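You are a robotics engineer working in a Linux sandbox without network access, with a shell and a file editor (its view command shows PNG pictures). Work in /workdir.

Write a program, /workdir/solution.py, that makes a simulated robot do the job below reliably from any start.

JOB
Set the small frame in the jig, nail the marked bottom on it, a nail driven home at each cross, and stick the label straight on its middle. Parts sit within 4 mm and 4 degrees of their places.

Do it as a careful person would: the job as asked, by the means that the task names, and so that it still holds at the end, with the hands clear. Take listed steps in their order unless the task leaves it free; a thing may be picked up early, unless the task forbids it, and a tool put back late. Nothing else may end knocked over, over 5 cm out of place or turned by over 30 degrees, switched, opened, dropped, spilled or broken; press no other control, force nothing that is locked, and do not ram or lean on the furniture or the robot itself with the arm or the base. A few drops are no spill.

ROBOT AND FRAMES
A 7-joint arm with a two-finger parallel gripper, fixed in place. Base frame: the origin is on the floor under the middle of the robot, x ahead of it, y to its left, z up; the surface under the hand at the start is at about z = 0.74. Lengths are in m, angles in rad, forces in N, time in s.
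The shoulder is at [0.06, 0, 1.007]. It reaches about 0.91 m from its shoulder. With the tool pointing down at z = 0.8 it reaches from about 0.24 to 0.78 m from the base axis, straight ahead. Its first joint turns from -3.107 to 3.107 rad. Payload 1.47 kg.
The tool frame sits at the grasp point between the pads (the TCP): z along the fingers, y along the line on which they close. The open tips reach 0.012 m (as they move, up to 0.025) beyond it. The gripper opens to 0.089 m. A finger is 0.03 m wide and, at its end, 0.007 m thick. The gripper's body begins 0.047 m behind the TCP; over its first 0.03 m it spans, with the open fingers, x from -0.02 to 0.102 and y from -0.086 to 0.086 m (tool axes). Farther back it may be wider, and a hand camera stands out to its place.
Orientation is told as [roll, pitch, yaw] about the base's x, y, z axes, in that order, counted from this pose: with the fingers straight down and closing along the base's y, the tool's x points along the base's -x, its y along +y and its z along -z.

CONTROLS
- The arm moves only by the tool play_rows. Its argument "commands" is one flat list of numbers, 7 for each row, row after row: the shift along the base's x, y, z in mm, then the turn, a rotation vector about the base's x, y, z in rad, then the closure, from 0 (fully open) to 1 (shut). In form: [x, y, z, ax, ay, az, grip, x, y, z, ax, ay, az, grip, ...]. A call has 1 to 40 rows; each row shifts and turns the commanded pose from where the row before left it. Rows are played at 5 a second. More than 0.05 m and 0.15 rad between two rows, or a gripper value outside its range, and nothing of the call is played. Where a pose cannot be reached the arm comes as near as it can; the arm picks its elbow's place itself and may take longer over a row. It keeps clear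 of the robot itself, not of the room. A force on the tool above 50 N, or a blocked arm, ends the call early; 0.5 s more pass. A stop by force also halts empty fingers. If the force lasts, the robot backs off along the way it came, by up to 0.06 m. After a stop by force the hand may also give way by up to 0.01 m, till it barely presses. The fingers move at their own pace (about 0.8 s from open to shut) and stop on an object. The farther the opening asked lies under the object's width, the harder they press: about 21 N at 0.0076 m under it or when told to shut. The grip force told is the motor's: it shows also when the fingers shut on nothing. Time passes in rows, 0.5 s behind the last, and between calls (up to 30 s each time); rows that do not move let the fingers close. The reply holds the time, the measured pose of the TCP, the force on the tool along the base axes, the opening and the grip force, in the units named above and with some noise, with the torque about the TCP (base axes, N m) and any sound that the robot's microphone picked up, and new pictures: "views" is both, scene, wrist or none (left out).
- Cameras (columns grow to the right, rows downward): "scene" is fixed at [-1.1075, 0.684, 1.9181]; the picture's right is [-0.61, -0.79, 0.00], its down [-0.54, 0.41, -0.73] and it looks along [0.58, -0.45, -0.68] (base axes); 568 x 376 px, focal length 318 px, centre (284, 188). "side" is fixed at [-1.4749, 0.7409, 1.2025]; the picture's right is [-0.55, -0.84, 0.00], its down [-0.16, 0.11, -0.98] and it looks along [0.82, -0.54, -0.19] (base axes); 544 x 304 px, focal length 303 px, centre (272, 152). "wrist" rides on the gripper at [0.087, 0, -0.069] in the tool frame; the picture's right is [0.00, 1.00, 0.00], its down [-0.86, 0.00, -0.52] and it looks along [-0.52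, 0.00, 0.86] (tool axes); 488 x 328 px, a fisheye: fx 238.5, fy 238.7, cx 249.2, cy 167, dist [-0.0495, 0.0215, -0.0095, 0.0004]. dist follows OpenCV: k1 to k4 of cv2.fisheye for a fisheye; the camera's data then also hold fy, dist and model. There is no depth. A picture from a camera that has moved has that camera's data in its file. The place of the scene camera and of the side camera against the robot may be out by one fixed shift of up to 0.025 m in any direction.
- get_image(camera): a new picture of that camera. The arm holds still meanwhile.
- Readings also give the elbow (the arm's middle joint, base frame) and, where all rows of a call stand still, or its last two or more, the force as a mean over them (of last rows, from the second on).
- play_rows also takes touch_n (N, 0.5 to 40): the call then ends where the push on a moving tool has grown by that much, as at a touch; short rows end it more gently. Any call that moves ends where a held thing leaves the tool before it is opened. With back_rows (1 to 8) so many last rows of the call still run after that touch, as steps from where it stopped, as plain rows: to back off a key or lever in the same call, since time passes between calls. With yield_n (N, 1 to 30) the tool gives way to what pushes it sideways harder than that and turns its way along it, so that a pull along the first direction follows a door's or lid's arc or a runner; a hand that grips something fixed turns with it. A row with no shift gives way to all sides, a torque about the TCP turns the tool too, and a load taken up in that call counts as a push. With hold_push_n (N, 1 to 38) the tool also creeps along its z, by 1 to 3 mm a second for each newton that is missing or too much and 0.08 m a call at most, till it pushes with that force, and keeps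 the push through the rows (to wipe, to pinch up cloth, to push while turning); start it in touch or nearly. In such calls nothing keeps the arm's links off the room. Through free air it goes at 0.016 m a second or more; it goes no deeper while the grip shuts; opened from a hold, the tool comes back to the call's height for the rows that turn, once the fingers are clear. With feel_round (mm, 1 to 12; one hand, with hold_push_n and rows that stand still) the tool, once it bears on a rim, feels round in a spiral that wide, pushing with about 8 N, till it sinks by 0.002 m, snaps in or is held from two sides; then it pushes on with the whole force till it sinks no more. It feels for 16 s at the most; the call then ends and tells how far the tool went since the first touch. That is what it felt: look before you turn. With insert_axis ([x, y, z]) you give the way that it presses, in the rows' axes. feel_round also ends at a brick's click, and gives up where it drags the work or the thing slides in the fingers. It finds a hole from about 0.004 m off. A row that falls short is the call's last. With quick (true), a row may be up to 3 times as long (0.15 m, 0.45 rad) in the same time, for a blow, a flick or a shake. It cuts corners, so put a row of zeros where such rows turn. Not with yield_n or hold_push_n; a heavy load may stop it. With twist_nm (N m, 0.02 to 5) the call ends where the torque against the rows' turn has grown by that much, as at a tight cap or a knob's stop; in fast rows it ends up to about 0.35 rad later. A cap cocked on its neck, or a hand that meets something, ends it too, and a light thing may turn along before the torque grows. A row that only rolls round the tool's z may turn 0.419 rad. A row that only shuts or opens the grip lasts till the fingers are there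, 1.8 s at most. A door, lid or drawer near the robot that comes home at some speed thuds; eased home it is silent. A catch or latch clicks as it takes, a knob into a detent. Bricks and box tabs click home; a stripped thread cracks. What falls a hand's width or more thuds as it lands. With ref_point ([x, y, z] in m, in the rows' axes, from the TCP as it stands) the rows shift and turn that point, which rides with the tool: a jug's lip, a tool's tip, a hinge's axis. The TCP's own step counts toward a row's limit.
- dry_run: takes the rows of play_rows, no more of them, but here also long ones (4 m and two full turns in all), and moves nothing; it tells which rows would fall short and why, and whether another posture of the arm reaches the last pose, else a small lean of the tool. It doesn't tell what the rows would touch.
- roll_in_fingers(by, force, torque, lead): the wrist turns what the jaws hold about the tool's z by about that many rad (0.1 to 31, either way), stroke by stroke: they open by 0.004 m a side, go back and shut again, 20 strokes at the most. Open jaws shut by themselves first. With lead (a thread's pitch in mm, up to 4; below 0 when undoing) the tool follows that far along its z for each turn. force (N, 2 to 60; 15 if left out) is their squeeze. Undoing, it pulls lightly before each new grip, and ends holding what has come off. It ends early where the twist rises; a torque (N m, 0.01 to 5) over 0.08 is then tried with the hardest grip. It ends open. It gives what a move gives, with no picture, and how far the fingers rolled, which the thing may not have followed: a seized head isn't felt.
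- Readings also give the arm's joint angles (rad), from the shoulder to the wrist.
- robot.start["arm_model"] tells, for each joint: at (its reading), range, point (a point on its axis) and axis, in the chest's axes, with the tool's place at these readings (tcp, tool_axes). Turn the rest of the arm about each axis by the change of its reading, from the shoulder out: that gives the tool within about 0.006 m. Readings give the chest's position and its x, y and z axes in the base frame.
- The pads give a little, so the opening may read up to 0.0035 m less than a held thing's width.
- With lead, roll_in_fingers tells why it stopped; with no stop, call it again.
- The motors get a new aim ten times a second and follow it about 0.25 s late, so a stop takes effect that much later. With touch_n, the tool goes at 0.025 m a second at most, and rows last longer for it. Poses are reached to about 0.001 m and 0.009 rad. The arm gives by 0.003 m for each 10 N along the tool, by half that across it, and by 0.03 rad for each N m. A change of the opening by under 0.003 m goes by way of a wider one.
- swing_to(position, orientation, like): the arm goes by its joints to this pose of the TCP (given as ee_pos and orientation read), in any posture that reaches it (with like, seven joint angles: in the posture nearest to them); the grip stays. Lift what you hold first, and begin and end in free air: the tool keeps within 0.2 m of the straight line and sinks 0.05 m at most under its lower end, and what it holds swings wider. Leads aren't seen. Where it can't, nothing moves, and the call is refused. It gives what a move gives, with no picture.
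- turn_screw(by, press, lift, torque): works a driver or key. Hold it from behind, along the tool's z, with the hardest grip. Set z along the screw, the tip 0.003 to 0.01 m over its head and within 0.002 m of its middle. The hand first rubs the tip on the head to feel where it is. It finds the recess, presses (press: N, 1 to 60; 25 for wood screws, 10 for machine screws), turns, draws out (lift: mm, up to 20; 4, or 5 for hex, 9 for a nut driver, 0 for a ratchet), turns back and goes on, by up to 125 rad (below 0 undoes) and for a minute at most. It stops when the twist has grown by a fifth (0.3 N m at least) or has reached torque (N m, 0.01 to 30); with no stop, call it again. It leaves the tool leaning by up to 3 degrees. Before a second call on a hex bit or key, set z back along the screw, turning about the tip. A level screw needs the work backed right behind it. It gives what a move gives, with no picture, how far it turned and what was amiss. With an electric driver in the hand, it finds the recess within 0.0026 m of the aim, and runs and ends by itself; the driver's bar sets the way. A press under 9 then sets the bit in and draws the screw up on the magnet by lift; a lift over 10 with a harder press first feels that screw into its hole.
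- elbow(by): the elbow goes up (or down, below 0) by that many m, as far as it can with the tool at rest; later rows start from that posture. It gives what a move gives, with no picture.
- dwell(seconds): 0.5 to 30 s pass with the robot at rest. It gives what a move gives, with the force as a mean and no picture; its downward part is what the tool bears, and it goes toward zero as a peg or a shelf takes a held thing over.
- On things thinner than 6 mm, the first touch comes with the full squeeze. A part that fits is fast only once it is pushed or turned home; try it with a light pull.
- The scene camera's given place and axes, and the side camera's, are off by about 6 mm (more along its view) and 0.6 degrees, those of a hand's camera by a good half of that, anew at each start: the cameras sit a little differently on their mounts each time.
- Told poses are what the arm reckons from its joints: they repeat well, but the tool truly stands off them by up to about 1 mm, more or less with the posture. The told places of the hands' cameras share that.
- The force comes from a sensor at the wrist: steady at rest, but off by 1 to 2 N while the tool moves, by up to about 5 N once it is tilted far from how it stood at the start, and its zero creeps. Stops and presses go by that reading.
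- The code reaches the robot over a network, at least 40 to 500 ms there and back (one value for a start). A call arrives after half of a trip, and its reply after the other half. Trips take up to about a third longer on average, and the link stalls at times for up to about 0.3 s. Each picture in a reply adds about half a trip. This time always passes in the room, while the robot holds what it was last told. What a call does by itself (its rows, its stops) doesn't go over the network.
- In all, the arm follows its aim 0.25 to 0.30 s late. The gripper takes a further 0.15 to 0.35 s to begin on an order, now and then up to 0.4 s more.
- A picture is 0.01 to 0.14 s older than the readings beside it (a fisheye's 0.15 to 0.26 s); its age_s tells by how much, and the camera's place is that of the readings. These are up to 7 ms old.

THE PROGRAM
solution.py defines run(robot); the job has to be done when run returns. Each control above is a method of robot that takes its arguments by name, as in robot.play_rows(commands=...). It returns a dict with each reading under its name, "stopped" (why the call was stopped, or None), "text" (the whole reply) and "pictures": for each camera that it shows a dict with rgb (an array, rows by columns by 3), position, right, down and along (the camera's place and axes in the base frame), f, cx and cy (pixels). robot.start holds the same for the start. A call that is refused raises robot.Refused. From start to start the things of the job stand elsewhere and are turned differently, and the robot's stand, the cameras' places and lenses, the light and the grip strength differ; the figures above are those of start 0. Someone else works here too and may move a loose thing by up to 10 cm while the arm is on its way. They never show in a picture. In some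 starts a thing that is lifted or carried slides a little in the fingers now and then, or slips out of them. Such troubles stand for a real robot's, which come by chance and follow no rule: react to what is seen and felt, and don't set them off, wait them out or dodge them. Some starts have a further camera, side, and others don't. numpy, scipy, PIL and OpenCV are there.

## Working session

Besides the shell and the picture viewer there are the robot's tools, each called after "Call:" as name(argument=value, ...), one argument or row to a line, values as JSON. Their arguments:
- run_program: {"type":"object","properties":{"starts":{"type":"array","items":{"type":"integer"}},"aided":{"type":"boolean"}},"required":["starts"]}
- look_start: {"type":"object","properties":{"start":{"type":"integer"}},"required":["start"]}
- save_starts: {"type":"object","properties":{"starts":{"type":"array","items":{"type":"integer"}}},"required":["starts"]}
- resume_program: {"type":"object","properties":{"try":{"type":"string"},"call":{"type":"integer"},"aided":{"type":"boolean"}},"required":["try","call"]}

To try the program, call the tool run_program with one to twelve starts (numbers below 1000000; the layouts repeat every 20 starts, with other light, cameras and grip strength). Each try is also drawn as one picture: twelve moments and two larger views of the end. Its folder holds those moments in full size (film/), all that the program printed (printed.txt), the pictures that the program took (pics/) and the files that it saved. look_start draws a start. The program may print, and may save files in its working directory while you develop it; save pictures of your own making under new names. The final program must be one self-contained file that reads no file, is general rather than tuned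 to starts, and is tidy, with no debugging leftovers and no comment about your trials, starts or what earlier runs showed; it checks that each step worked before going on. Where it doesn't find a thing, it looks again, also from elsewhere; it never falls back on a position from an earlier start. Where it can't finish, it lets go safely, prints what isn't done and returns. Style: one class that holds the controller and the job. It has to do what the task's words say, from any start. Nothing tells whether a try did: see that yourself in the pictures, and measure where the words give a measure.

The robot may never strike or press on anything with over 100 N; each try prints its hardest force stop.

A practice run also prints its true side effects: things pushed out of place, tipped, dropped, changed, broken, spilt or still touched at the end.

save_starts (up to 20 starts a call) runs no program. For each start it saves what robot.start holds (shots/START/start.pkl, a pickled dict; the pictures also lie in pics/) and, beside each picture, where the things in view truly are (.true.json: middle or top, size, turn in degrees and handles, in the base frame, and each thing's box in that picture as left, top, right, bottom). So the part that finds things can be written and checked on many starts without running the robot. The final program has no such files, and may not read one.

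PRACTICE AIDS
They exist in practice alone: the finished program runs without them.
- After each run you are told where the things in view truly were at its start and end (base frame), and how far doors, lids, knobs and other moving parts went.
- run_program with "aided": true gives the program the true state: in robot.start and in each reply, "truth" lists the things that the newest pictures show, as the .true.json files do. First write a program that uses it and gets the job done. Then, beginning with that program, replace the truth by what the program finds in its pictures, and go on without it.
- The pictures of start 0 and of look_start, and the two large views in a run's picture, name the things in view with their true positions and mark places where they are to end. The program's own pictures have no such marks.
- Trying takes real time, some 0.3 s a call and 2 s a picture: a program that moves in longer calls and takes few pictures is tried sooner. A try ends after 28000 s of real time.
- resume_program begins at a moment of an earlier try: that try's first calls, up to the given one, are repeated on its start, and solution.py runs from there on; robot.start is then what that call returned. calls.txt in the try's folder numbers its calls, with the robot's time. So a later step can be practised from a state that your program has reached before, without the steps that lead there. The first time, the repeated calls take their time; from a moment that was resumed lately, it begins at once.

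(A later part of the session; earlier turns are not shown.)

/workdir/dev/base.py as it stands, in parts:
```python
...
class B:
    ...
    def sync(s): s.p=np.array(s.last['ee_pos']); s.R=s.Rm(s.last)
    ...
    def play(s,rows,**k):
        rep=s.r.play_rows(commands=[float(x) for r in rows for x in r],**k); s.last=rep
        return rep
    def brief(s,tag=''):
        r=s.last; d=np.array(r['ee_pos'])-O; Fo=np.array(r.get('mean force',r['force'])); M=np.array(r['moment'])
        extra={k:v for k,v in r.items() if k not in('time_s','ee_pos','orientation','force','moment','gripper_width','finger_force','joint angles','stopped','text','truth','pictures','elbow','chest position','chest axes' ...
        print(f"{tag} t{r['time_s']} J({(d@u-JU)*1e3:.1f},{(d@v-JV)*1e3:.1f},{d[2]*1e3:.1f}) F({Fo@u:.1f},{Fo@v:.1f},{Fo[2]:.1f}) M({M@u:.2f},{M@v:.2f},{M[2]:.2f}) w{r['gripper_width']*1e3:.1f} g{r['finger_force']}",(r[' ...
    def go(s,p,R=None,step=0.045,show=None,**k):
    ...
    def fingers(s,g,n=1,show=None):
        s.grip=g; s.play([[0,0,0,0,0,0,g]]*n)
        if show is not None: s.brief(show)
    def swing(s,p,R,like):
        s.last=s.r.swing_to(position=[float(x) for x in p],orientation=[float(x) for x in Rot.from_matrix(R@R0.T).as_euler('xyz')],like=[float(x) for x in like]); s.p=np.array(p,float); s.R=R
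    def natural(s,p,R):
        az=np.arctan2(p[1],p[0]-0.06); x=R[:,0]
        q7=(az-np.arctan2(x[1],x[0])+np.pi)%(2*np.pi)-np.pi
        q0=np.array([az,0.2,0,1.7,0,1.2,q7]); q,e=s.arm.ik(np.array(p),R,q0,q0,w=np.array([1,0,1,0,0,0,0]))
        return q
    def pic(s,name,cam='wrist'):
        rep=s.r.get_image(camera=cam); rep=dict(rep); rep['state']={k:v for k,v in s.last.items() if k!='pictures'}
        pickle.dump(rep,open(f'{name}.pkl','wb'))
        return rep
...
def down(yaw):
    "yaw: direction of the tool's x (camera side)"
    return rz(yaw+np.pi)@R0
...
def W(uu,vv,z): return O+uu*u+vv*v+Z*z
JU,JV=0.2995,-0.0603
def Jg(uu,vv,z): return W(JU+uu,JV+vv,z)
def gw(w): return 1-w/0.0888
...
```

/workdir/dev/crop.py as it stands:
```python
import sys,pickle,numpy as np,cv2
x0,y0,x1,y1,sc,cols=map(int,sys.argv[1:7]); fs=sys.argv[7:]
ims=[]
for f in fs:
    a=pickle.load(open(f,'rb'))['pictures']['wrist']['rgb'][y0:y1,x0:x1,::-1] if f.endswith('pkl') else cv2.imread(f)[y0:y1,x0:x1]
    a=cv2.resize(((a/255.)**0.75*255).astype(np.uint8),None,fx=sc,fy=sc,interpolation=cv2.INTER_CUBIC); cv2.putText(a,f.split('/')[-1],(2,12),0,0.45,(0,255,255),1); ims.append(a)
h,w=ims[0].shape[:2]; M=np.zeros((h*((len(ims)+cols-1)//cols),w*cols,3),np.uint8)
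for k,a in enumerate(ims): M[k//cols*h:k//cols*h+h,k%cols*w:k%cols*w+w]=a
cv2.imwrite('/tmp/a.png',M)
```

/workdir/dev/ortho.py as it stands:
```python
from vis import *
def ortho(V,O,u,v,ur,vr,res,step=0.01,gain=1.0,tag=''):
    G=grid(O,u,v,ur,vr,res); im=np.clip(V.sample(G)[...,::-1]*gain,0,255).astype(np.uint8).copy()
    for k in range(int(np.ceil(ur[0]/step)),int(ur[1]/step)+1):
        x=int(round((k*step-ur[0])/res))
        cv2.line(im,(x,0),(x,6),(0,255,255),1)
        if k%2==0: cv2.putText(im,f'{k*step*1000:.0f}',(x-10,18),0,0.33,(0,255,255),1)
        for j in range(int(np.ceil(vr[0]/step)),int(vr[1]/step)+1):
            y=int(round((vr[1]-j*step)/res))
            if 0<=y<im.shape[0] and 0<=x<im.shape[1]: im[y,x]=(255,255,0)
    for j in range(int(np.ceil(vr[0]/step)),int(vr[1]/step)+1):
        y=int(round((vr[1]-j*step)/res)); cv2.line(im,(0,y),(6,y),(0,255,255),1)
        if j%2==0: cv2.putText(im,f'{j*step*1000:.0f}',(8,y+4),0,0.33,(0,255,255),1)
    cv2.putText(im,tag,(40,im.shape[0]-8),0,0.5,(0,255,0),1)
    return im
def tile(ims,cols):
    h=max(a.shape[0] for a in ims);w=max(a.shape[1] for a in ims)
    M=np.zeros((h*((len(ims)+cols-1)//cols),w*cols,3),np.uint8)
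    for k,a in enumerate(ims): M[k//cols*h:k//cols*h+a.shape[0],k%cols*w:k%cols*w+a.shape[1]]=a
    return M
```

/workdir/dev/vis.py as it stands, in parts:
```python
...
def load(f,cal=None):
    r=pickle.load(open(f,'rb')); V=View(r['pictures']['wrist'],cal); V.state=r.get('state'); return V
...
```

```bash
cd /workdir/dev; sed -i "s/'mean force') and not/'mean force','arm_model') and not/" base.py; cat > t8.py <<'EOF'
from edges import *
x6=np.load('cal0.npy')
a=np.radians(-45); u=np.array([np.cos(a),np.sin(a),0]); v=np.array([-np.sin(a),np.cos(a),0]); O=np.array([0.154,0.748,0]); Z=np.array([0,0,1.])
J=O+0.2995*u-0.0603*v
ims=[]
for f in ['007_start0/n4','007_start0/n5','007_start0/n7','008_start0/n1','006_start0/b6']:
    V=load(f'/workdir/runs/{f}.pkl',x6[1:])
    ims.append(ortho(V,J+Z*0.8035,u,v,(0.065,0.11),(0.04,0.075),0.00008,step=0.005,gain=1.3,tag=f))
cv2.imwrite('/tmp/a.png',tile(ims,3))
EOF
python3 t8.py
```

```text
(no output)
```

View /tmp/a.png

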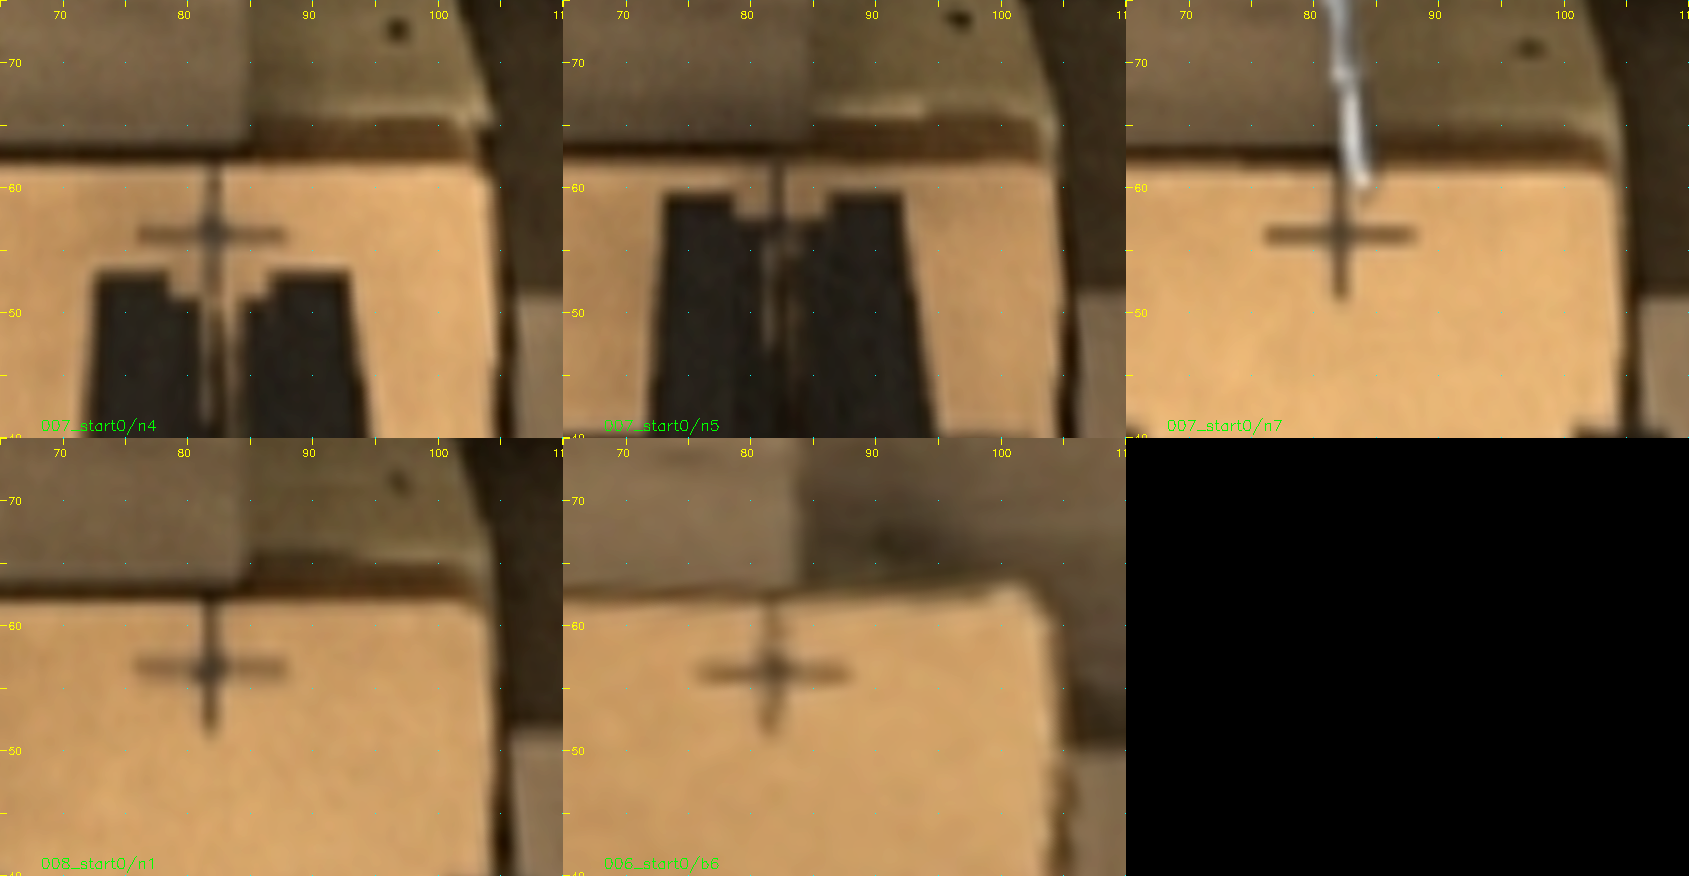

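```bash
cd /workdir; cat >> dev/base.py <<'EOF'
def nail(b):
    for t in b.last.get('truth',[]):
        d=np.array(t['centre'])-O
        if 'nail' in t['name'] and abs(t['centre'][2]-0.774)>0.002: print(f"        nail J({(d@u-JU)*1e3:.1f},{(d@v-JV)*1e3:.1f},{d[2]*1e3:.0f}) tilt {t['tilt']} z {t['foot_top_z']}")
EOF
cat dev/base.py > solution.py; cat >> solution.py <<'EOF'
def run(robot):
    b=B(robot); b.grip=1
    R=down(a+np.pi/2); b.R=R
    b.go(Jg(0.082,0.056,0.848))
    b.go(Jg(0.082,0.056,0.83),step=0.001,touch_n=2,show='touch'); b.fingers(1,3,'rest'); nail(b)
    T=Jg(0.082,0.0556,0)
    for k in range(10):
        e=(T-b.last['ee_pos'])*[1,1,0]
        b.play([[*(e*700-Z*1.3),0,0,0,1],[0,0,0,0,0,0,1],[0,0,0,0,0,0,1]]); b.brief('press'); nail(b)
    print(b.last['text'])
    b.last=robot.dwell(seconds=10); b.brief('dwell'); nail(b)
    b.play([[0,0,0,0,0,0,1]]*10,hold_push_n=15); b.brief('hold'); nail(b)
    b.fingers(gw(0.02),2,'open'); nail(b); b.sync(); b.go(b.p+Z*0.04); b.pic('n1'); nail(b)
EOF
```

```text
(no output)
```

Call:
resume_program(
  try="runs/007_start0",
  call=73,
  aided=true,
)

```text
start 0: the program ran to its end; ended at 151 s after 18 calls; force stops 0; side effects: none; picture: runs/009_start0/film.png
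truly, at the start (base frame, m): small frame middle [0.034, 0.636, 0.763], turned -62.0 degrees; marked bottom middle [0.154, 0.748, 0.788], turned -45.0 degrees; paper label middle [0.655, 0.373, 0.816], turned -27.0 degrees; peen hammer middle [0.436, 0.17, 0.788], turned -45.0 degrees; label feeder middle [0.679, 0.42, 0.777], turned -27.0 degrees
truly, at the end (base frame, m): small frame middle [0.325, 0.494, 0.775], turned -45.0 degrees; marked bottom middle [0.324, 0.495, 0.801], turned -45.0 degrees; wire nail middle [0.415, 0.462, 0.805], turned -21.0 degrees; wire nail middle [0.493, 0.316, 0.774], turned -45.0 degrees; wire nail middle [0.523, 0.287, 0.774], turned -45.0 degrees; paper label middle [0.655, 0.373, 0.816], turned -27.0 degrees; peen hammer middle [0.436, 0.17, 0.788], turned -45.0 degrees; label feeder middle [0.679, 0.42, 0.777], turned -27.0 degrees; leaflet middle [0.48, 0.782, 0.873], turned -48.0 degrees
19.4 J(82.5,56.8,844.2) F(-0.1,0.0,0.4) M(0.01,0.01,0.01) w3.2 g18.0  
        nail J(82.3,56.1,817) tilt 2 z [0.804, 0.83]
press t120.8 J(81.6,55.6,844.2) F(0.4,0.6,1.8) M(-0.01,-0.02,0.00) w3.2 g18.0  
        nail J(81.6,55.4,817) tilt 3 z [0.804, 0.83]
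press t122.2 J(81.4,55.7,844.2) F(0.1,-0.4,4.0) M(-0.01,-0.04,0.00) w3.2 g17.8  
        nail J(81.6,55.4,817) tilt 3 z [0.804, 0.83]
press t123.6 J(81.6,55.6,844.1) F(-0.5,-0.3,6.4) M(-0.03,-0.01,0.00) w3.2 g18.2  
        nail J(81.6,55.4,817) tilt 3 z [0.804, 0.83]
press t124.9 J(82.1,55.9,844.0) F(-0.3,-0.7,7.8) M(-0.04,-0.04,0.00) w3.2 g18.0  
        nail J(82.3,56.1,817) tilt 2 z [0.804, 0.83]
press t126.3 J(81.6,56.6,843.9) F(-0.3,-0.4,8.8) M(-0.02,-0.04,0.01) w3.2 g17.3  
        nail J(82.3,56.1,817) tilt 2 z [0.804, 0.83]
press t127.7 J(82.1,56.8,843.7) F(-0.3,0.0,9.9) M(-0.02,0.04,0.01) w3.2 g17.8  
        nail J(82.3,56.1,817) tilt 1 z [0.804, 0.83]
press t129.1 J(82.1,55.8,842.4) F(-0.3,-0.3,9.9) M(-0.01,-0.00,0.01) w3.2 g18.3  
        nail J(82.3,56.1,817) tilt 3 z [0.804, 0.83]
press t130.5 J(82.1,55.5,841.2) F(-0.1,-0.2,10.0) M(-0.03,-0.03,0.01) w3.2 g18.3  
        nail J(81.6,55.4,817) tilt 3 z [0.804, 0.83]
press t131.9 J(82.5,55.7,839.2) F(-0.2,-0.3,10.1) M(0.00,-0.04,0.00) w3.2 g17.9  
        nail J(82.3,56.1,817) tilt 3 z [0.804, 0.83]
press t133.3 J(82.1,55.6,837.9) F(-0.2,-0.4,10.1) M(-0.02,-0.04,0.00) w3.2 g18.1  
        nail J(82.3,56.1,817) tilt 3 z [0.804, 0.83]
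time_s: 133.3
ee_pos: [0.4205, 0.4749, 0.8379]
orientation: [0.002, 0.007, -2.354]
force: [-0.4, 0.0, 10.0]
mean force: [-0.42, -0.12, 10.08]
moment: [-0.04, -0.01, 0.0]
gripper_width: 0.0032
finger_force: 18.1
joint angles: [0.932, 0.555, -0.012, 1.663, 0.005, 0.918, 0.131]
elbow: [0.1791, 0.159, 1.229]
joints allow a turn about the tool's z of: [3.491, -3.665]
chest position: [-0.0001, -0.0001, 1.0069]
chest axes: [[1.0, 0.0, 0.0001], [0.0, 1.0, 0.0002], [-0.0001, -0.0002, 1.0]]
dwell t144.0 J(82.1,55.6,837.8) F(-0.2,-0.4,9.8) M(0.01,-0.04,0.00) w3.2 g17.9  
        nail J(82.3,56.1,817) tilt 3 z [0.804, 0.83]
hold t146.8 J(82.1,56.0,828.5) F(0.4,-1.3,11.6) M(-0.23,-0.04,0.01) w2.7 g17.3  
        nail J(81.6,55.4,816) tilt 5 z [0.803, 0.829]
open t149.2 J(82.4,55.3,829.2) F(0.4,0.2,1.1) M(-0.05,-0.06,0.01) w19.5 g0.0  
        nail J(86.6,43.3,805) tilt 88 z [0.802, 0.808]
STOP None t150.3 J(82.7,53.2,858.3) F(-0.3,-0.1,0.0) M(0.01,-0.03,0.00) w19.9 g0.1  
        nail J(87.3,42.6,805) tilt 88 z [0.802, 0.808]
```

```bash
cd /workdir; cat dev/base.py > solution.py; cat >> solution.py <<'EOF'
def run(robot):
    b=B(robot)
    R=down(a); p=Jg(0,0.072,0.9)
    b.swing(p,R,b.natural(p,R)); b.grip=gw(0.035)
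    b.go(Jg(0,0.072,0.812),step=0.02); b.fingers(1,3,'wall')
    for k in range(8):
        b.play([[0,0,-3.5,0,0,0,1],[0,0,0,0,0,0,1],[0,0,0,0,0,0,1]]); b.brief('push')
    b.fingers(gw(0.035),2); b.sync(); b.go(b.p+Z*0.1)
    R=down(a+np.pi/2)
    for (i,j,z) in [(-1,1,0.8095),(0,1,0.803)]:
        N=W(0.5448+0.042*i,-0.0853+0.02*j,0)
        b.grip=gw(0.02)
        b.go(N+Z*0.90,R); b.go(N+Z*0.83,R); b.go(N+Z*z,R,step=0.005)
        b.fingers(1,3,'shut')
        for k in range(7):
            b.play([[0,0,-1.7,0,0,0,1],[0,0,0,0,0,0,1],[0,0,0,0,0,0,1]]); b.brief('push')
        b.fingers(gw(0.02),2); b.sync(); b.go(b.p+Z*0.05)
EOF
```

```text
(no output)
```

Call:
run_program(
  starts=[0],
  aided=true,
)

```text
start 0: the program ran to its end; ended at 67 s after 39 calls; force stops 0; side effects: none; picture: runs/010_start0/film.png
truly, at the start (base frame, m): small frame middle [0.034, 0.636, 0.763], turned -62.0 degrees; marked bottom middle [0.154, 0.748, 0.788], turned -45.0 degrees; paper label middle [0.655, 0.373, 0.816], turned -27.0 degrees; peen hammer middle [0.436, 0.17, 0.788], turned -45.0 degrees; label feeder middle [0.679, 0.42, 0.777], turned -27.0 degrees
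truly, at the end (base frame, m): small frame middle [0.034, 0.636, 0.763], turned -62.0 degrees; marked bottom middle [0.154, 0.748, 0.788], turned -45.0 degrees; wire nail middle [0.435, 0.318, 0.774], turned -45.0 degrees; wire nail middle [0.465, 0.288, 0.774], turned -45.0 degrees; wire nail middle [0.523, 0.287, 0.774], turned -45.0 degrees; paper label middle [0.655, 0.373, 0.816], turned -27.0 degrees; peen hammer middle [0.436, 0.17, 0.788], turned -45.0 degrees; label feeder middle [0.679, 0.42, 0.777], turned -27.0 degrees
wall t9.5 J(0.0,72.3,811.6) F(-0.0,0.3,0.1) M(0.06,0.14,0.14) w19.9 g21.1  
push t10.9 J(0.0,72.3,811.5) F(0.7,-2.5,4.6) M(-0.31,0.01,0.09) w19.9 g21.3  
push t12.3 J(0.0,72.3,811.5) F(1.5,-5.9,10.2) M(-0.09,-0.01,-0.07) w19.9 g21.8  
push t13.7 J(-0.0,72.4,811.4) F(2.3,-8.9,15.4) M(-0.11,-0.21,0.00) w19.9 g21.7  
push t15.1 J(-0.0,72.4,811.4) F(3.0,-11.7,20.1) M(-0.47,-0.16,0.08) w19.9 g20.6  
push t16.4 J(-0.0,72.4,811.4) F(3.9,-15.2,26.0) M(-0.45,-0.08,0.03) w19.9 g20.9  
push t17.8 J(-0.0,72.4,811.4) F(4.7,-18.0,30.8) M(-0.59,-0.10,0.03) w19.9 g20.2  
push t19.2 J(-0.5,72.3,808.0) F(4.7,-18.7,32.3) M(-0.58,-0.13,0.01) w19.9 g20.6  
push t20.6 J(-1.0,72.2,805.1) F(4.8,-19.3,34.0) M(-0.58,-0.14,0.00) w19.9 g20.8  
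STOP None t25.2 J(0.4,71.4,883.7) F(-0.4,-0.1,-0.2) M(0.01,-0.06,0.00) w34.9 g0.0  
shut t33.2 J(203.4,-4.0,811.1) F(-0.2,0.1,1.6) M(-0.06,-0.01,0.01) w0.0 g15.0  
push t34.6 J(203.7,-3.6,810.9) F(-0.2,0.1,4.7) M(-0.01,-0.04,0.01) w0.0 g14.9  
push t36.0 J(203.7,-3.1,811.1) F(-0.2,0.1,6.3) M(-0.02,-0.01,0.01) w0.0 g14.7  
push t37.4 J(204.0,-2.5,810.6) F(-0.3,-0.8,9.4) M(-0.06,-0.04,-0.01) w0.0 g14.9  
push t38.8 J(203.9,-2.3,810.5) F(0.4,-1.1,10.9) M(-0.04,-0.03,0.00) w0.0 g14.8  
push t40.2 J(203.8,-1.8,810.5) F(0.2,-2.5,14.2) M(-0.11,-0.04,0.00) w0.0 g14.5  
push t41.6 J(203.7,-1.6,810.4) F(0.1,-2.0,15.5) M(-0.07,-0.03,0.00) w0.0 g14.8  
push t43.0 J(203.7,-0.8,810.4) F(0.1,-2.8,18.5) M(-0.10,-0.03,0.01) w0.0 g14.7  
STOP None t46.6 J(203.5,-4.6,848.2) F(-0.1,0.1,-0.3) M(-0.01,0.01,0.01) w19.9 g0.2  
shut t52.9 J(245.6,-4.5,802.9) F(-0.2,0.1,0.1) M(-0.02,-0.01,0.00) w3.2 g18.3  
push t54.3 J(245.7,-4.3,802.8) F(-0.2,-0.1,1.9) M(-0.01,0.01,0.00) w3.2 g18.2  
push t55.7 J(245.8,-4.0,802.8) F(-0.2,-0.6,5.5) M(-0.08,-0.02,0.01) w3.2 g18.0  
push t57.1 J(245.9,-3.4,802.6) F(-0.3,-0.6,7.7) M(-0.08,-0.01,0.00) w3.2 g18.3  
push t58.5 J(246.0,-3.1,802.3) F(0.1,-0.7,9.4) M(-0.06,-0.04,0.00) w3.2 g18.1  
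push t59.9 J(245.9,-3.0,801.2) F(0.1,-0.5,10.0) M(-0.05,-0.05,0.00) w3.2 g18.0  
push t61.2 J(245.8,-2.8,799.6) F(0.2,-0.4,10.1) M(-0.03,-0.01,0.01) w3.2 g18.0  
push t62.6 J(245.8,-2.5,798.0) F(0.2,-0.3,10.0) M(-0.02,-0.02,0.01) w3.2 g18.1
```

```bash
cd /workdir; cat dev/base.py > solution.py; cat >> solution.py <<'EOF'
def run(robot):
    b=B(robot)
    R=down(a+np.pi/2); p=W(0.5,-0.085,0.9)
    b.swing(p,R,b.natural(p,R))
    k=0
    for (i,j,z) in [(-1,1,0.8105),(0,1,0.8095),(1,1,0.8088),(-1,-1,0.8081),(0,-1,0.8074),(1,-1,0.8065)]:
        N=W(0.5448+0.042*i,-0.0853+0.02*j,0); k+=1
        b.grip=gw(0.012)
        b.go(N+Z*0.84,R); b.go(N+Z*z,R,step=0.005); b.fingers(b.grip,3,f'--- {z}')
        b.fingers(1,3,'shut'); b.pic(f'n{k}a')
        b.go(b.p+Z*0.005); b.fingers(1,2,'lift'); nail(b); b.pic(f'n{k}b')
        b.play([[0,0,-1.5,0,0,0,1]]*8+[[0,0,0,0,0,0,1]]*3); b.brief('push')
        b.play([[0,0,-1.5,0,0,0,1]]*3+[[0,0,0,0,0,0,1]]*3); b.brief('push')
        b.play([[0,0,3,0,0,0,1]]*4); b.fingers(gw(0.012),2); b.sync(); b.go(b.p+Z*0.03)
EOF
```

```text
(no output)
```

Call:
run_program(
  starts=[0],
  aided=true,
)

```text
start 0: the program ran to its end; ended at 120 s after 79 calls; force stops 0; side effects: none; picture: runs/011_start0/film.png
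truly, at the start (base frame, m): small frame middle [0.034, 0.636, 0.763], turned -62.0 degrees; marked bottom middle [0.154, 0.748, 0.788], turned -45.0 degrees; paper label middle [0.655, 0.373, 0.816], turned -27.0 degrees; peen hammer middle [0.436, 0.17, 0.788], turned -45.0 degrees; label feeder middle [0.679, 0.42, 0.777], turned -27.0 degrees
truly, at the end (base frame, m): small frame middle [0.034, 0.636, 0.763], turned -62.0 degrees; marked bottom middle [0.154, 0.748, 0.788], turned -45.0 degrees; wire nail middle [0.436, 0.319, 0.774], turned -45.0 degrees; wire nail middle [0.465, 0.289, 0.774], turned -45.0 degrees; wire nail middle [0.494, 0.259, 0.774], turned -46.0 degrees; wire nail middle [0.464, 0.346, 0.774], turned -45.0 degrees; wire nail middle [0.494, 0.316, 0.774], turned -45.0 degrees; wire nail middle [0.523, 0.287, 0.774], turned -45.0 degrees; paper label middle [0.655, 0.373, 0.816], turned -27.0 degrees; peen hammer middle [0.436, 0.17, 0.788], turned -45.0 degrees; label feeder middle [0.679, 0.42, 0.777], turned -27.0 degrees
6,-1.1,810.3) F(-0.2,-3.1,18.0) M(-0.09,-0.04,0.01) w0.0 g14.7  
--- 0.8095 t28.8 J(245.5,-5.0,809.6) F(-0.3,0.0,-0.1) M(0.01,-0.04,0.00) w12.0 g0.1  
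shut t30.8 J(245.6,-4.4,811.3) F(-0.2,-0.1,1.6) M(-0.04,0.01,0.01) w0.0 g15.2  
STOP None t32.4 J(245.8,-6.1,812.7) F(-0.3,0.4,0.0) M(-0.06,-0.03,0.01) w0.0 g16.9 stopped in row 1: the held thing left the tool; the commanded pose is  
lift t33.6 J(245.7,-5.9,813.0) F(-0.2,0.1,0.0) M(-0.04,-0.02,0.01) w0.0 g17.4  
push t36.9 J(246.0,-2.9,810.5) F(-0.4,-1.7,13.1) M(-0.10,-0.00,0.00) w0.0 g15.1  
push t38.9 J(246.2,-1.2,810.2) F(-0.9,-3.1,19.2) M(-0.11,0.03,0.01) w0.0 g14.7  
--- 0.8088 t49.4 J(287.3,-4.5,809.0) F(-0.2,0.1,-0.1) M(0.00,-0.01,0.01) w12.0 g0.0  
shut t51.2 J(287.3,-4.5,809.0) F(-0.2,0.1,-0.0) M(-0.01,-0.01,0.00) w3.6 g18.5  
lift t53.8 J(287.5,-4.5,812.9) F(-0.1,0.2,-0.1) M(-0.02,0.01,0.01) w3.6 g18.2  
        nail J(287.4,-4.8,778) tilt 2 z [0.765, 0.792]
push t57.2 J(288.2,-2.6,807.1) F(-0.0,-1.1,8.8) M(-0.06,-0.04,0.00) w3.6 g17.9  
push t59.2 J(288.5,-2.1,803.8) F(-0.3,-0.2,9.8) M(-0.05,0.01,0.01) w3.2 g18.3  
--- 0.8081 t68.5 J(203.9,-44.6,807.6) F(-0.2,0.1,-0.0) M(-0.01,-0.04,0.02) w12.0 g0.0  
shut t70.7 J(203.9,-44.6,807.5) F(-0.1,0.1,-0.1) M(0.02,-0.02,0.01) w3.6 g17.9  
lift t73.3 J(204.1,-44.6,812.0) F(-0.1,0.0,-0.4) M(0.00,-0.03,0.00) w3.6 g18.5  
        nail J(203.3,-45.1,779) tilt 3 z [0.765, 0.792]
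push t76.6 J(203.8,-42.2,806.6) F(-0.4,-1.5,9.5) M(-0.04,-0.02,0.00) w3.6 g18.3  
push t78.6 J(203.8,-41.7,802.7) F(0.4,-0.9,9.8) M(-0.05,-0.04,0.00) w3.2 g17.7  
--- 0.8074 t87.4 J(245.4,-45.3,807.4) F(-0.1,0.2,-0.1) M(-0.03,-0.00,0.01) w12.0 g0.0  
shut t89.2 J(245.4,-45.3,807.4) F(-0.1,0.2,-0.0) M(0.00,0.00,0.00) w3.6 g18.3  
lift t91.8 J(245.5,-45.4,811.9) F(-0.0,0.1,-0.2) M(-0.04,-0.01,0.00) w3.6 g18.0  
        nail J(245.7,-45.1,779) tilt 2 z [0.766, 0.792]
push t95.1 J(245.8,-43.2,806.6) F(0.3,-1.4,9.1) M(-0.08,-0.01,0.00) w3.6 g17.6  
push t97.1 J(245.7,-42.4,801.8) F(0.0,-0.9,9.9) M(-0.03,-0.03,0.01) w3.2 g17.5  
--- 0.8065 t106.1 J(287.4,-44.4,806.0) F(-0.2,0.3,0.1) M(-0.05,-0.02,0.01) w12.0 g0.1  
shut t107.9 J(287.3,-44.4,806.0) F(-0.2,0.3,0.1) M(-0.06,-0.04,0.01) w3.6 g18.2  
lift t110.4 J(287.4,-44.6,811.2) F(0.0,0.1,-0.1) M(0.01,0.01,0.00) w3.6 g17.9  
        nail J(287.4,-44.4,779) tilt 2 z [0.766, 0.793]
push t113.8 J(288.0,-42.7,805.3) F(-0.2,-1.4,9.3) M(-0.07,0.01,0.01) w3.2 g18.1  
push t115.8 J(288.0,-41.6,800.9) F(-0.2,-0.9,9.7) M(-0.08,-0.02,0.00) w3.2 g18.1
```

```bash
cd /workdir; D=$(ls -d runs/* | tail -1); python3 dev/crop.py 230 170 280 240 6 6 $D/n?a.pkl $D/n?b.pkl
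```

```text
(no output)
```

View /tmp/a.png

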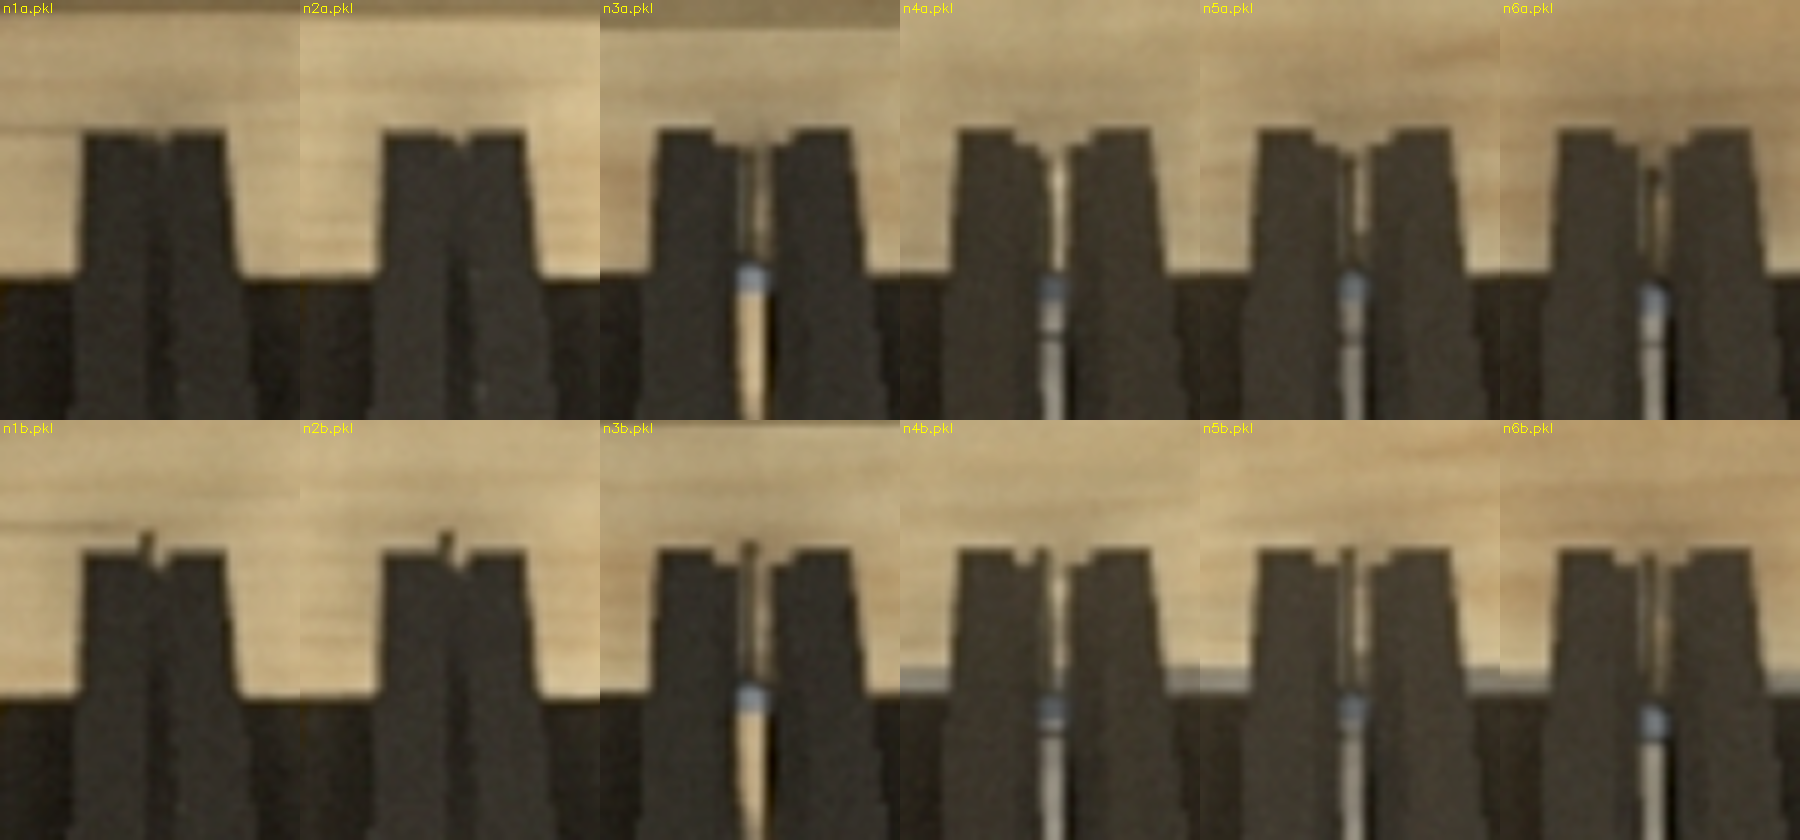

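```bash
cd /workdir; ls; ls dev runs; cat dev/base.py
```

```text
dev
pics
runs
shots
solution.py
start0
dev:
base.py
cal0.npy
crop.py
edges.py
kin.py
mont.py
ortho.py
show.sh
t1.py
t2.py
t3.py
t4.py
t5.py
t6.py
t7.py
t8.py
vis.py

runs:
002_start0
003_start0
004_start0
005_start0
006_start0
007_start0
008_start0
009_start0
010_start0
011_start0
import numpy as np, cv2, pickle
from scipy.spatial.transform import Rotation as Rot
np.set_printoptions(precision=4,suppress=True,linewidth=160)
R0=np.diag([-1.,1,-1])
def rz(a): return Rot.from_euler('z',a).as_matrix()
def ry(a): return Rot.from_euler('y',a).as_matrix()
def rx(a): return Rot.from_euler('x',a).as_matrix()
class Arm:
    def __init__(s,start):
        m=start['arm_model']; s.at=np.array(m['at']); s.rng=np.array(m['range'])
        s.pt=np.array(m['point'])+[0,0,1.007]; s.ax=np.array(m['axis']); s.ax/=np.linalg.norm(s.ax,axis=1)[:,None]
        s.tcp=np.array(m['tcp'])+[0,0,1.007]; s.Rt=np.array(m['tool_axes']).T
    def fk(s,q):
        R=np.eye(3); t=np.zeros(3); pts=[];axs=[]
        for i in range(7):
            pts.append(R@s.pt[i]+t); axs.append(R@s.ax[i])
            Ri=Rot.from_rotvec(s.ax[i]*(q[i]-s.at[i])).as_matrix()
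            t=t+R@(s.pt[i]-Ri@s.pt[i]); R=R@Ri
        return R@s.tcp+t,R@s.Rt,np.array(pts),np.array(axs)
    def ik(s,p,R,q0,qp=None,it=60,w=None):
        q=np.array(q0,float)
        for k in range(it):
            pp,RR,pts,axs=s.fk(q)
            e=np.r_[p-pp,0.3*Rot.from_matrix(R@RR.T).as_rotvec()]
            J=np.vstack([np.cross(axs,pp-pts).T,0.3*axs.T])
            Ji=J.T@np.linalg.inv(J@J.T+1e-4*np.eye(6))
            dq=Ji@e
            if qp is not None and k<it-10: dq+=0.3*(np.eye(7)-Ji@J)@((qp-q)*(1 if w is None else w))
            n=np.abs(dq).max(); dq*=min(1,0.3/max(n,1e-9))
            q=np.clip(q+dq,s.rng[:,0],s.rng[:,1])
        return q,np.linalg.norm(e)
class B:
    def __init__(s,robot,start0=None):
        s.r=robot; s.last=robot.start; s.grip=0.0
        if 'ee_pos' not in s.last: s.last=robot.dwell(seconds=0.5)
        s.sync(); s.n=0
        if 'arm_model' in robot.start: s.arm=Arm(robot.start)
    def sync(s): s.p=np.array(s.last['ee_pos']); s.R=s.Rm(s.last)
    def Rm(s,rep): return Rot.from_euler('xyz',rep['orientation']).as_matrix()@R0
    def rows(s,p,R,step=0.045,ang=0.14,grip=None,p0=None,Rs=None):
        p0=s.p if p0 is None else p0; Rs=s.R if Rs is None else Rs
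        d=np.array(p)-p0; rv=Rot.from_matrix(R@Rs.T).as_rotvec()
        n=max(1,int(np.ceil(max(np.linalg.norm(d)/step,np.linalg.norm(rv)/ang))))
        return [[*(d/n*1000),*(rv/n),s.grip if grip is None else grip]]*n
    def play(s,rows,**k):
        rep=s.r.play_rows(commands=[float(x) for r in rows for x in r],**k); s.last=rep
        return rep
    def brief(s,tag=''):
        r=s.last; d=np.array(r['ee_pos'])-O; Fo=np.array(r.get('mean force',r['force'])); M=np.array(r['moment'])
        extra={k:v for k,v in r.items() if k not in('time_s','ee_pos','orientation','force','moment','gripper_width','finger_force','joint angles','stopped','text','truth','pictures','elbow','chest position','chest axes','mean force','arm_model') and not k.startswith(('joints allow','stopped in'))}
        print(f"{tag} t{r['time_s']} J({(d@u-JU)*1e3:.1f},{(d@v-JV)*1e3:.1f},{d[2]*1e3:.1f}) F({Fo@u:.1f},{Fo@v:.1f},{Fo[2]:.1f}) M({M@u:.2f},{M@v:.2f},{M[2]:.2f}) w{r['gripper_width']*1e3:.1f} g{r['finger_force']}",(r['stopped'] or '')[:70],extra or '')
    def go(s,p,R=None,step=0.045,show=None,**k):
        R=s.R if R is None else R
        rows=s.rows(p,R,step)
        while len(rows)>40:
            s.play(rows[:40]); rows=rows[40:]
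        rep=s.play(rows,**k)
        s.p=np.array(p,float); s.R=R
        if rep['stopped'] or np.linalg.norm(s.p-rep['ee_pos'])>0.01: s.sync(); s.brief(f'STOP {show}')
        elif show is not None: s.brief(show)
        return rep
    def fingers(s,g,n=1,show=None):
        s.grip=g; s.play([[0,0,0,0,0,0,g]]*n)
        if show is not None: s.brief(show)
    def swing(s,p,R,like):
        s.last=s.r.swing_to(position=[float(x) for x in p],orientation=[float(x) for x in Rot.from_matrix(R@R0.T).as_euler('xyz')],like=[float(x) for x in like]); s.p=np.array(p,float); s.R=R
    def natural(s,p,R):
        az=np.arctan2(p[1],p[0]-0.06); x=R[:,0]
        q7=(az-np.arctan2(x[1],x[0])+np.pi)%(2*np.pi)-np.pi
        q0=np.array([az,0.2,0,1.7,0,1.2,q7]); q,e=s.arm.ik(np.array(p),R,q0,q0,w=np.array([1,0,1,0,0,0,0]))
        return q
    def pic(s,name,cam='wrist'):
        rep=s.r.get_image(camera=cam); rep=dict(rep); rep['state']={k:v for k,v in s.last.items() if k!='pictures'}
        pickle.dump(rep,open(f'{name}.pkl','wb'))
        return rep
    def truth(s,name=None):
        for t in s.last.get('truth',[]):
            if name is None or name in t['name']:
                d=np.array(t['centre'])-O
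                print(f"      {t['name']} J({(d@u-JU)*1e3:.1f},{(d@v-JV)*1e3:.1f},{d[2]*1e3:.0f}) yaw {t['yaw']} tilt {t['tilt']} z {t['foot_top_z']} size {t['size']}",{k:x for k,x in t.items() if k not in('name','centre','yaw','tilt','foot_top_z','size')} or '')
def side(yaw,tilt,up=1):
    z=np.array([np.cos(yaw)*np.cos(tilt),np.sin(yaw)*np.cos(tilt),-np.sin(tilt)]); x=up*np.array([-np.sin(yaw),np.cos(yaw),0]); return np.array([x,np.cross(z,x),z]).T
def down(yaw):
    "yaw: direction of the tool's x (camera side)"
    return rz(yaw+np.pi)@R0
Z=np.array([0,0,1.])
a=np.radians(-45); u=rz(a)[:,0]; v=rz(a)[:,1]; O=np.array([0.154,0.748,0])
def W(uu,vv,z): return O+uu*u+vv*v+Z*z
JU,JV=0.2995,-0.0603
def Jg(uu,vv,z): return W(JU+uu,JV+vv,z)
def gw(w): return 1-w/0.0888
def rot(ax,ang): return Rot.from_rotvec(np.array(ax)*ang).as_matrix()
def nail(b):
    for t in b.last.get('truth',[]):
        d=np.array(t['centre'])-O
        if 'nail' in t['name'] and abs(t['centre'][2]-0.774)>0.002: print(f"        nail J({(d@u-JU)*1e3:.1f},{(d@v-JV)*1e3:.1f},{d[2]*1e3:.0f}) tilt {t['tilt']} z {t['foot_top_z']}")
```

```bash
cd /workdir; sed -n '/^def run/,$p' solution.py; cat dev/show.sh; for r in 007 011; do echo == $r; tail -30 runs/${r}_start0/calls.txt | cut -c1-200; done
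```

```text
def run(robot):
    b=B(robot)
    R=down(a+np.pi/2); p=W(0.5,-0.085,0.9)
    b.swing(p,R,b.natural(p,R))
    k=0
    for (i,j,z) in [(-1,1,0.8105),(0,1,0.8095),(1,1,0.8088),(-1,-1,0.8081),(0,-1,0.8074),(1,-1,0.8065)]:
        N=W(0.5448+0.042*i,-0.0853+0.02*j,0); k+=1
        b.grip=gw(0.012)
        b.go(N+Z*0.84,R); b.go(N+Z*z,R,step=0.005); b.fingers(b.grip,3,f'--- {z}')
        b.fingers(1,3,'shut'); b.pic(f'n{k}a')
        b.go(b.p+Z*0.005); b.fingers(1,2,'lift'); nail(b); b.pic(f'n{k}b')
        b.play([[0,0,-1.5,0,0,0,1]]*8+[[0,0,0,0,0,0,1]]*3); b.brief('push')
        b.play([[0,0,-1.5,0,0,0,1]]*3+[[0,0,0,0,0,0,1]]*3); b.brief('push')
        b.play([[0,0,3,0,0,0,1]]*4); b.fingers(gw(0.012),2); b.sync(); b.go(b.p+Z*0.03)
D=$(ls -d /workdir/runs/* | tail -1); cat $D/printed.txt | sed 's/size.*//; s/stopped in row/row/; s/: the force on the tool changed[^{]*/ touch /'
== 007
80 122.9 s play_rows
81 124.1 s play_rows
82 125.1 s play_rows
83 126.3 s play_rows
84 127.3 s play_rows
85 128.5 s play_rows
86 129.5 s play_rows
87 130.7 s play_rows
88 131.7 s play_rows
89 132.9 s play_rows
90 133.9 s play_rows
91 135.1 s play_rows
92 136.2 s play_rows
93 137.3 s play_rows
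94 138.3 s play_rows
95 139.5 s play_rows
96 140.5 s play_rows
97 141.7 s play_rows
98 142.7 s play_rows
99 143.9 s play_rows
100 144.9 s play_rows
101 146.1 s play_rows
102 147.1 s play_rows
103 148.3 s play_rows
104 149.3 s play_rows
105 150.4 s play_rows
106 150.7 s get_image
107 153.5 s play_rows
108 154.6 s play_rows
109 154.8 s get_image
== 011
50 78.6 s play_rows
51 80.2 s play_rows
52 81.8 s play_rows
53 82.8 s play_rows
54 83.8 s play_rows
55 86.0 s play_rows
56 87.4 s play_rows
57 89.2 s play_rows
58 89.4 s get_image
59 90.5 s play_rows
60 91.8 s play_rows
61 92.0 s get_image
62 95.1 s play_rows
63 97.1 s play_rows
64 98.7 s play_rows
65 100.5 s play_rows
66 101.5 s play_rows
67 102.5 s play_rows
68 104.7 s play_rows
69 106.1 s play_rows
70 107.9 s play_rows
71 108.1 s get_image
72 109.2 s play_rows
73 110.4 s play_rows
74 110.6 s get_image
75 113.8 s play_rows
76 115.8 s play_rows
77 117.3 s play_rows
78 118.9 s play_rows
79 119.9 s play_rows
```

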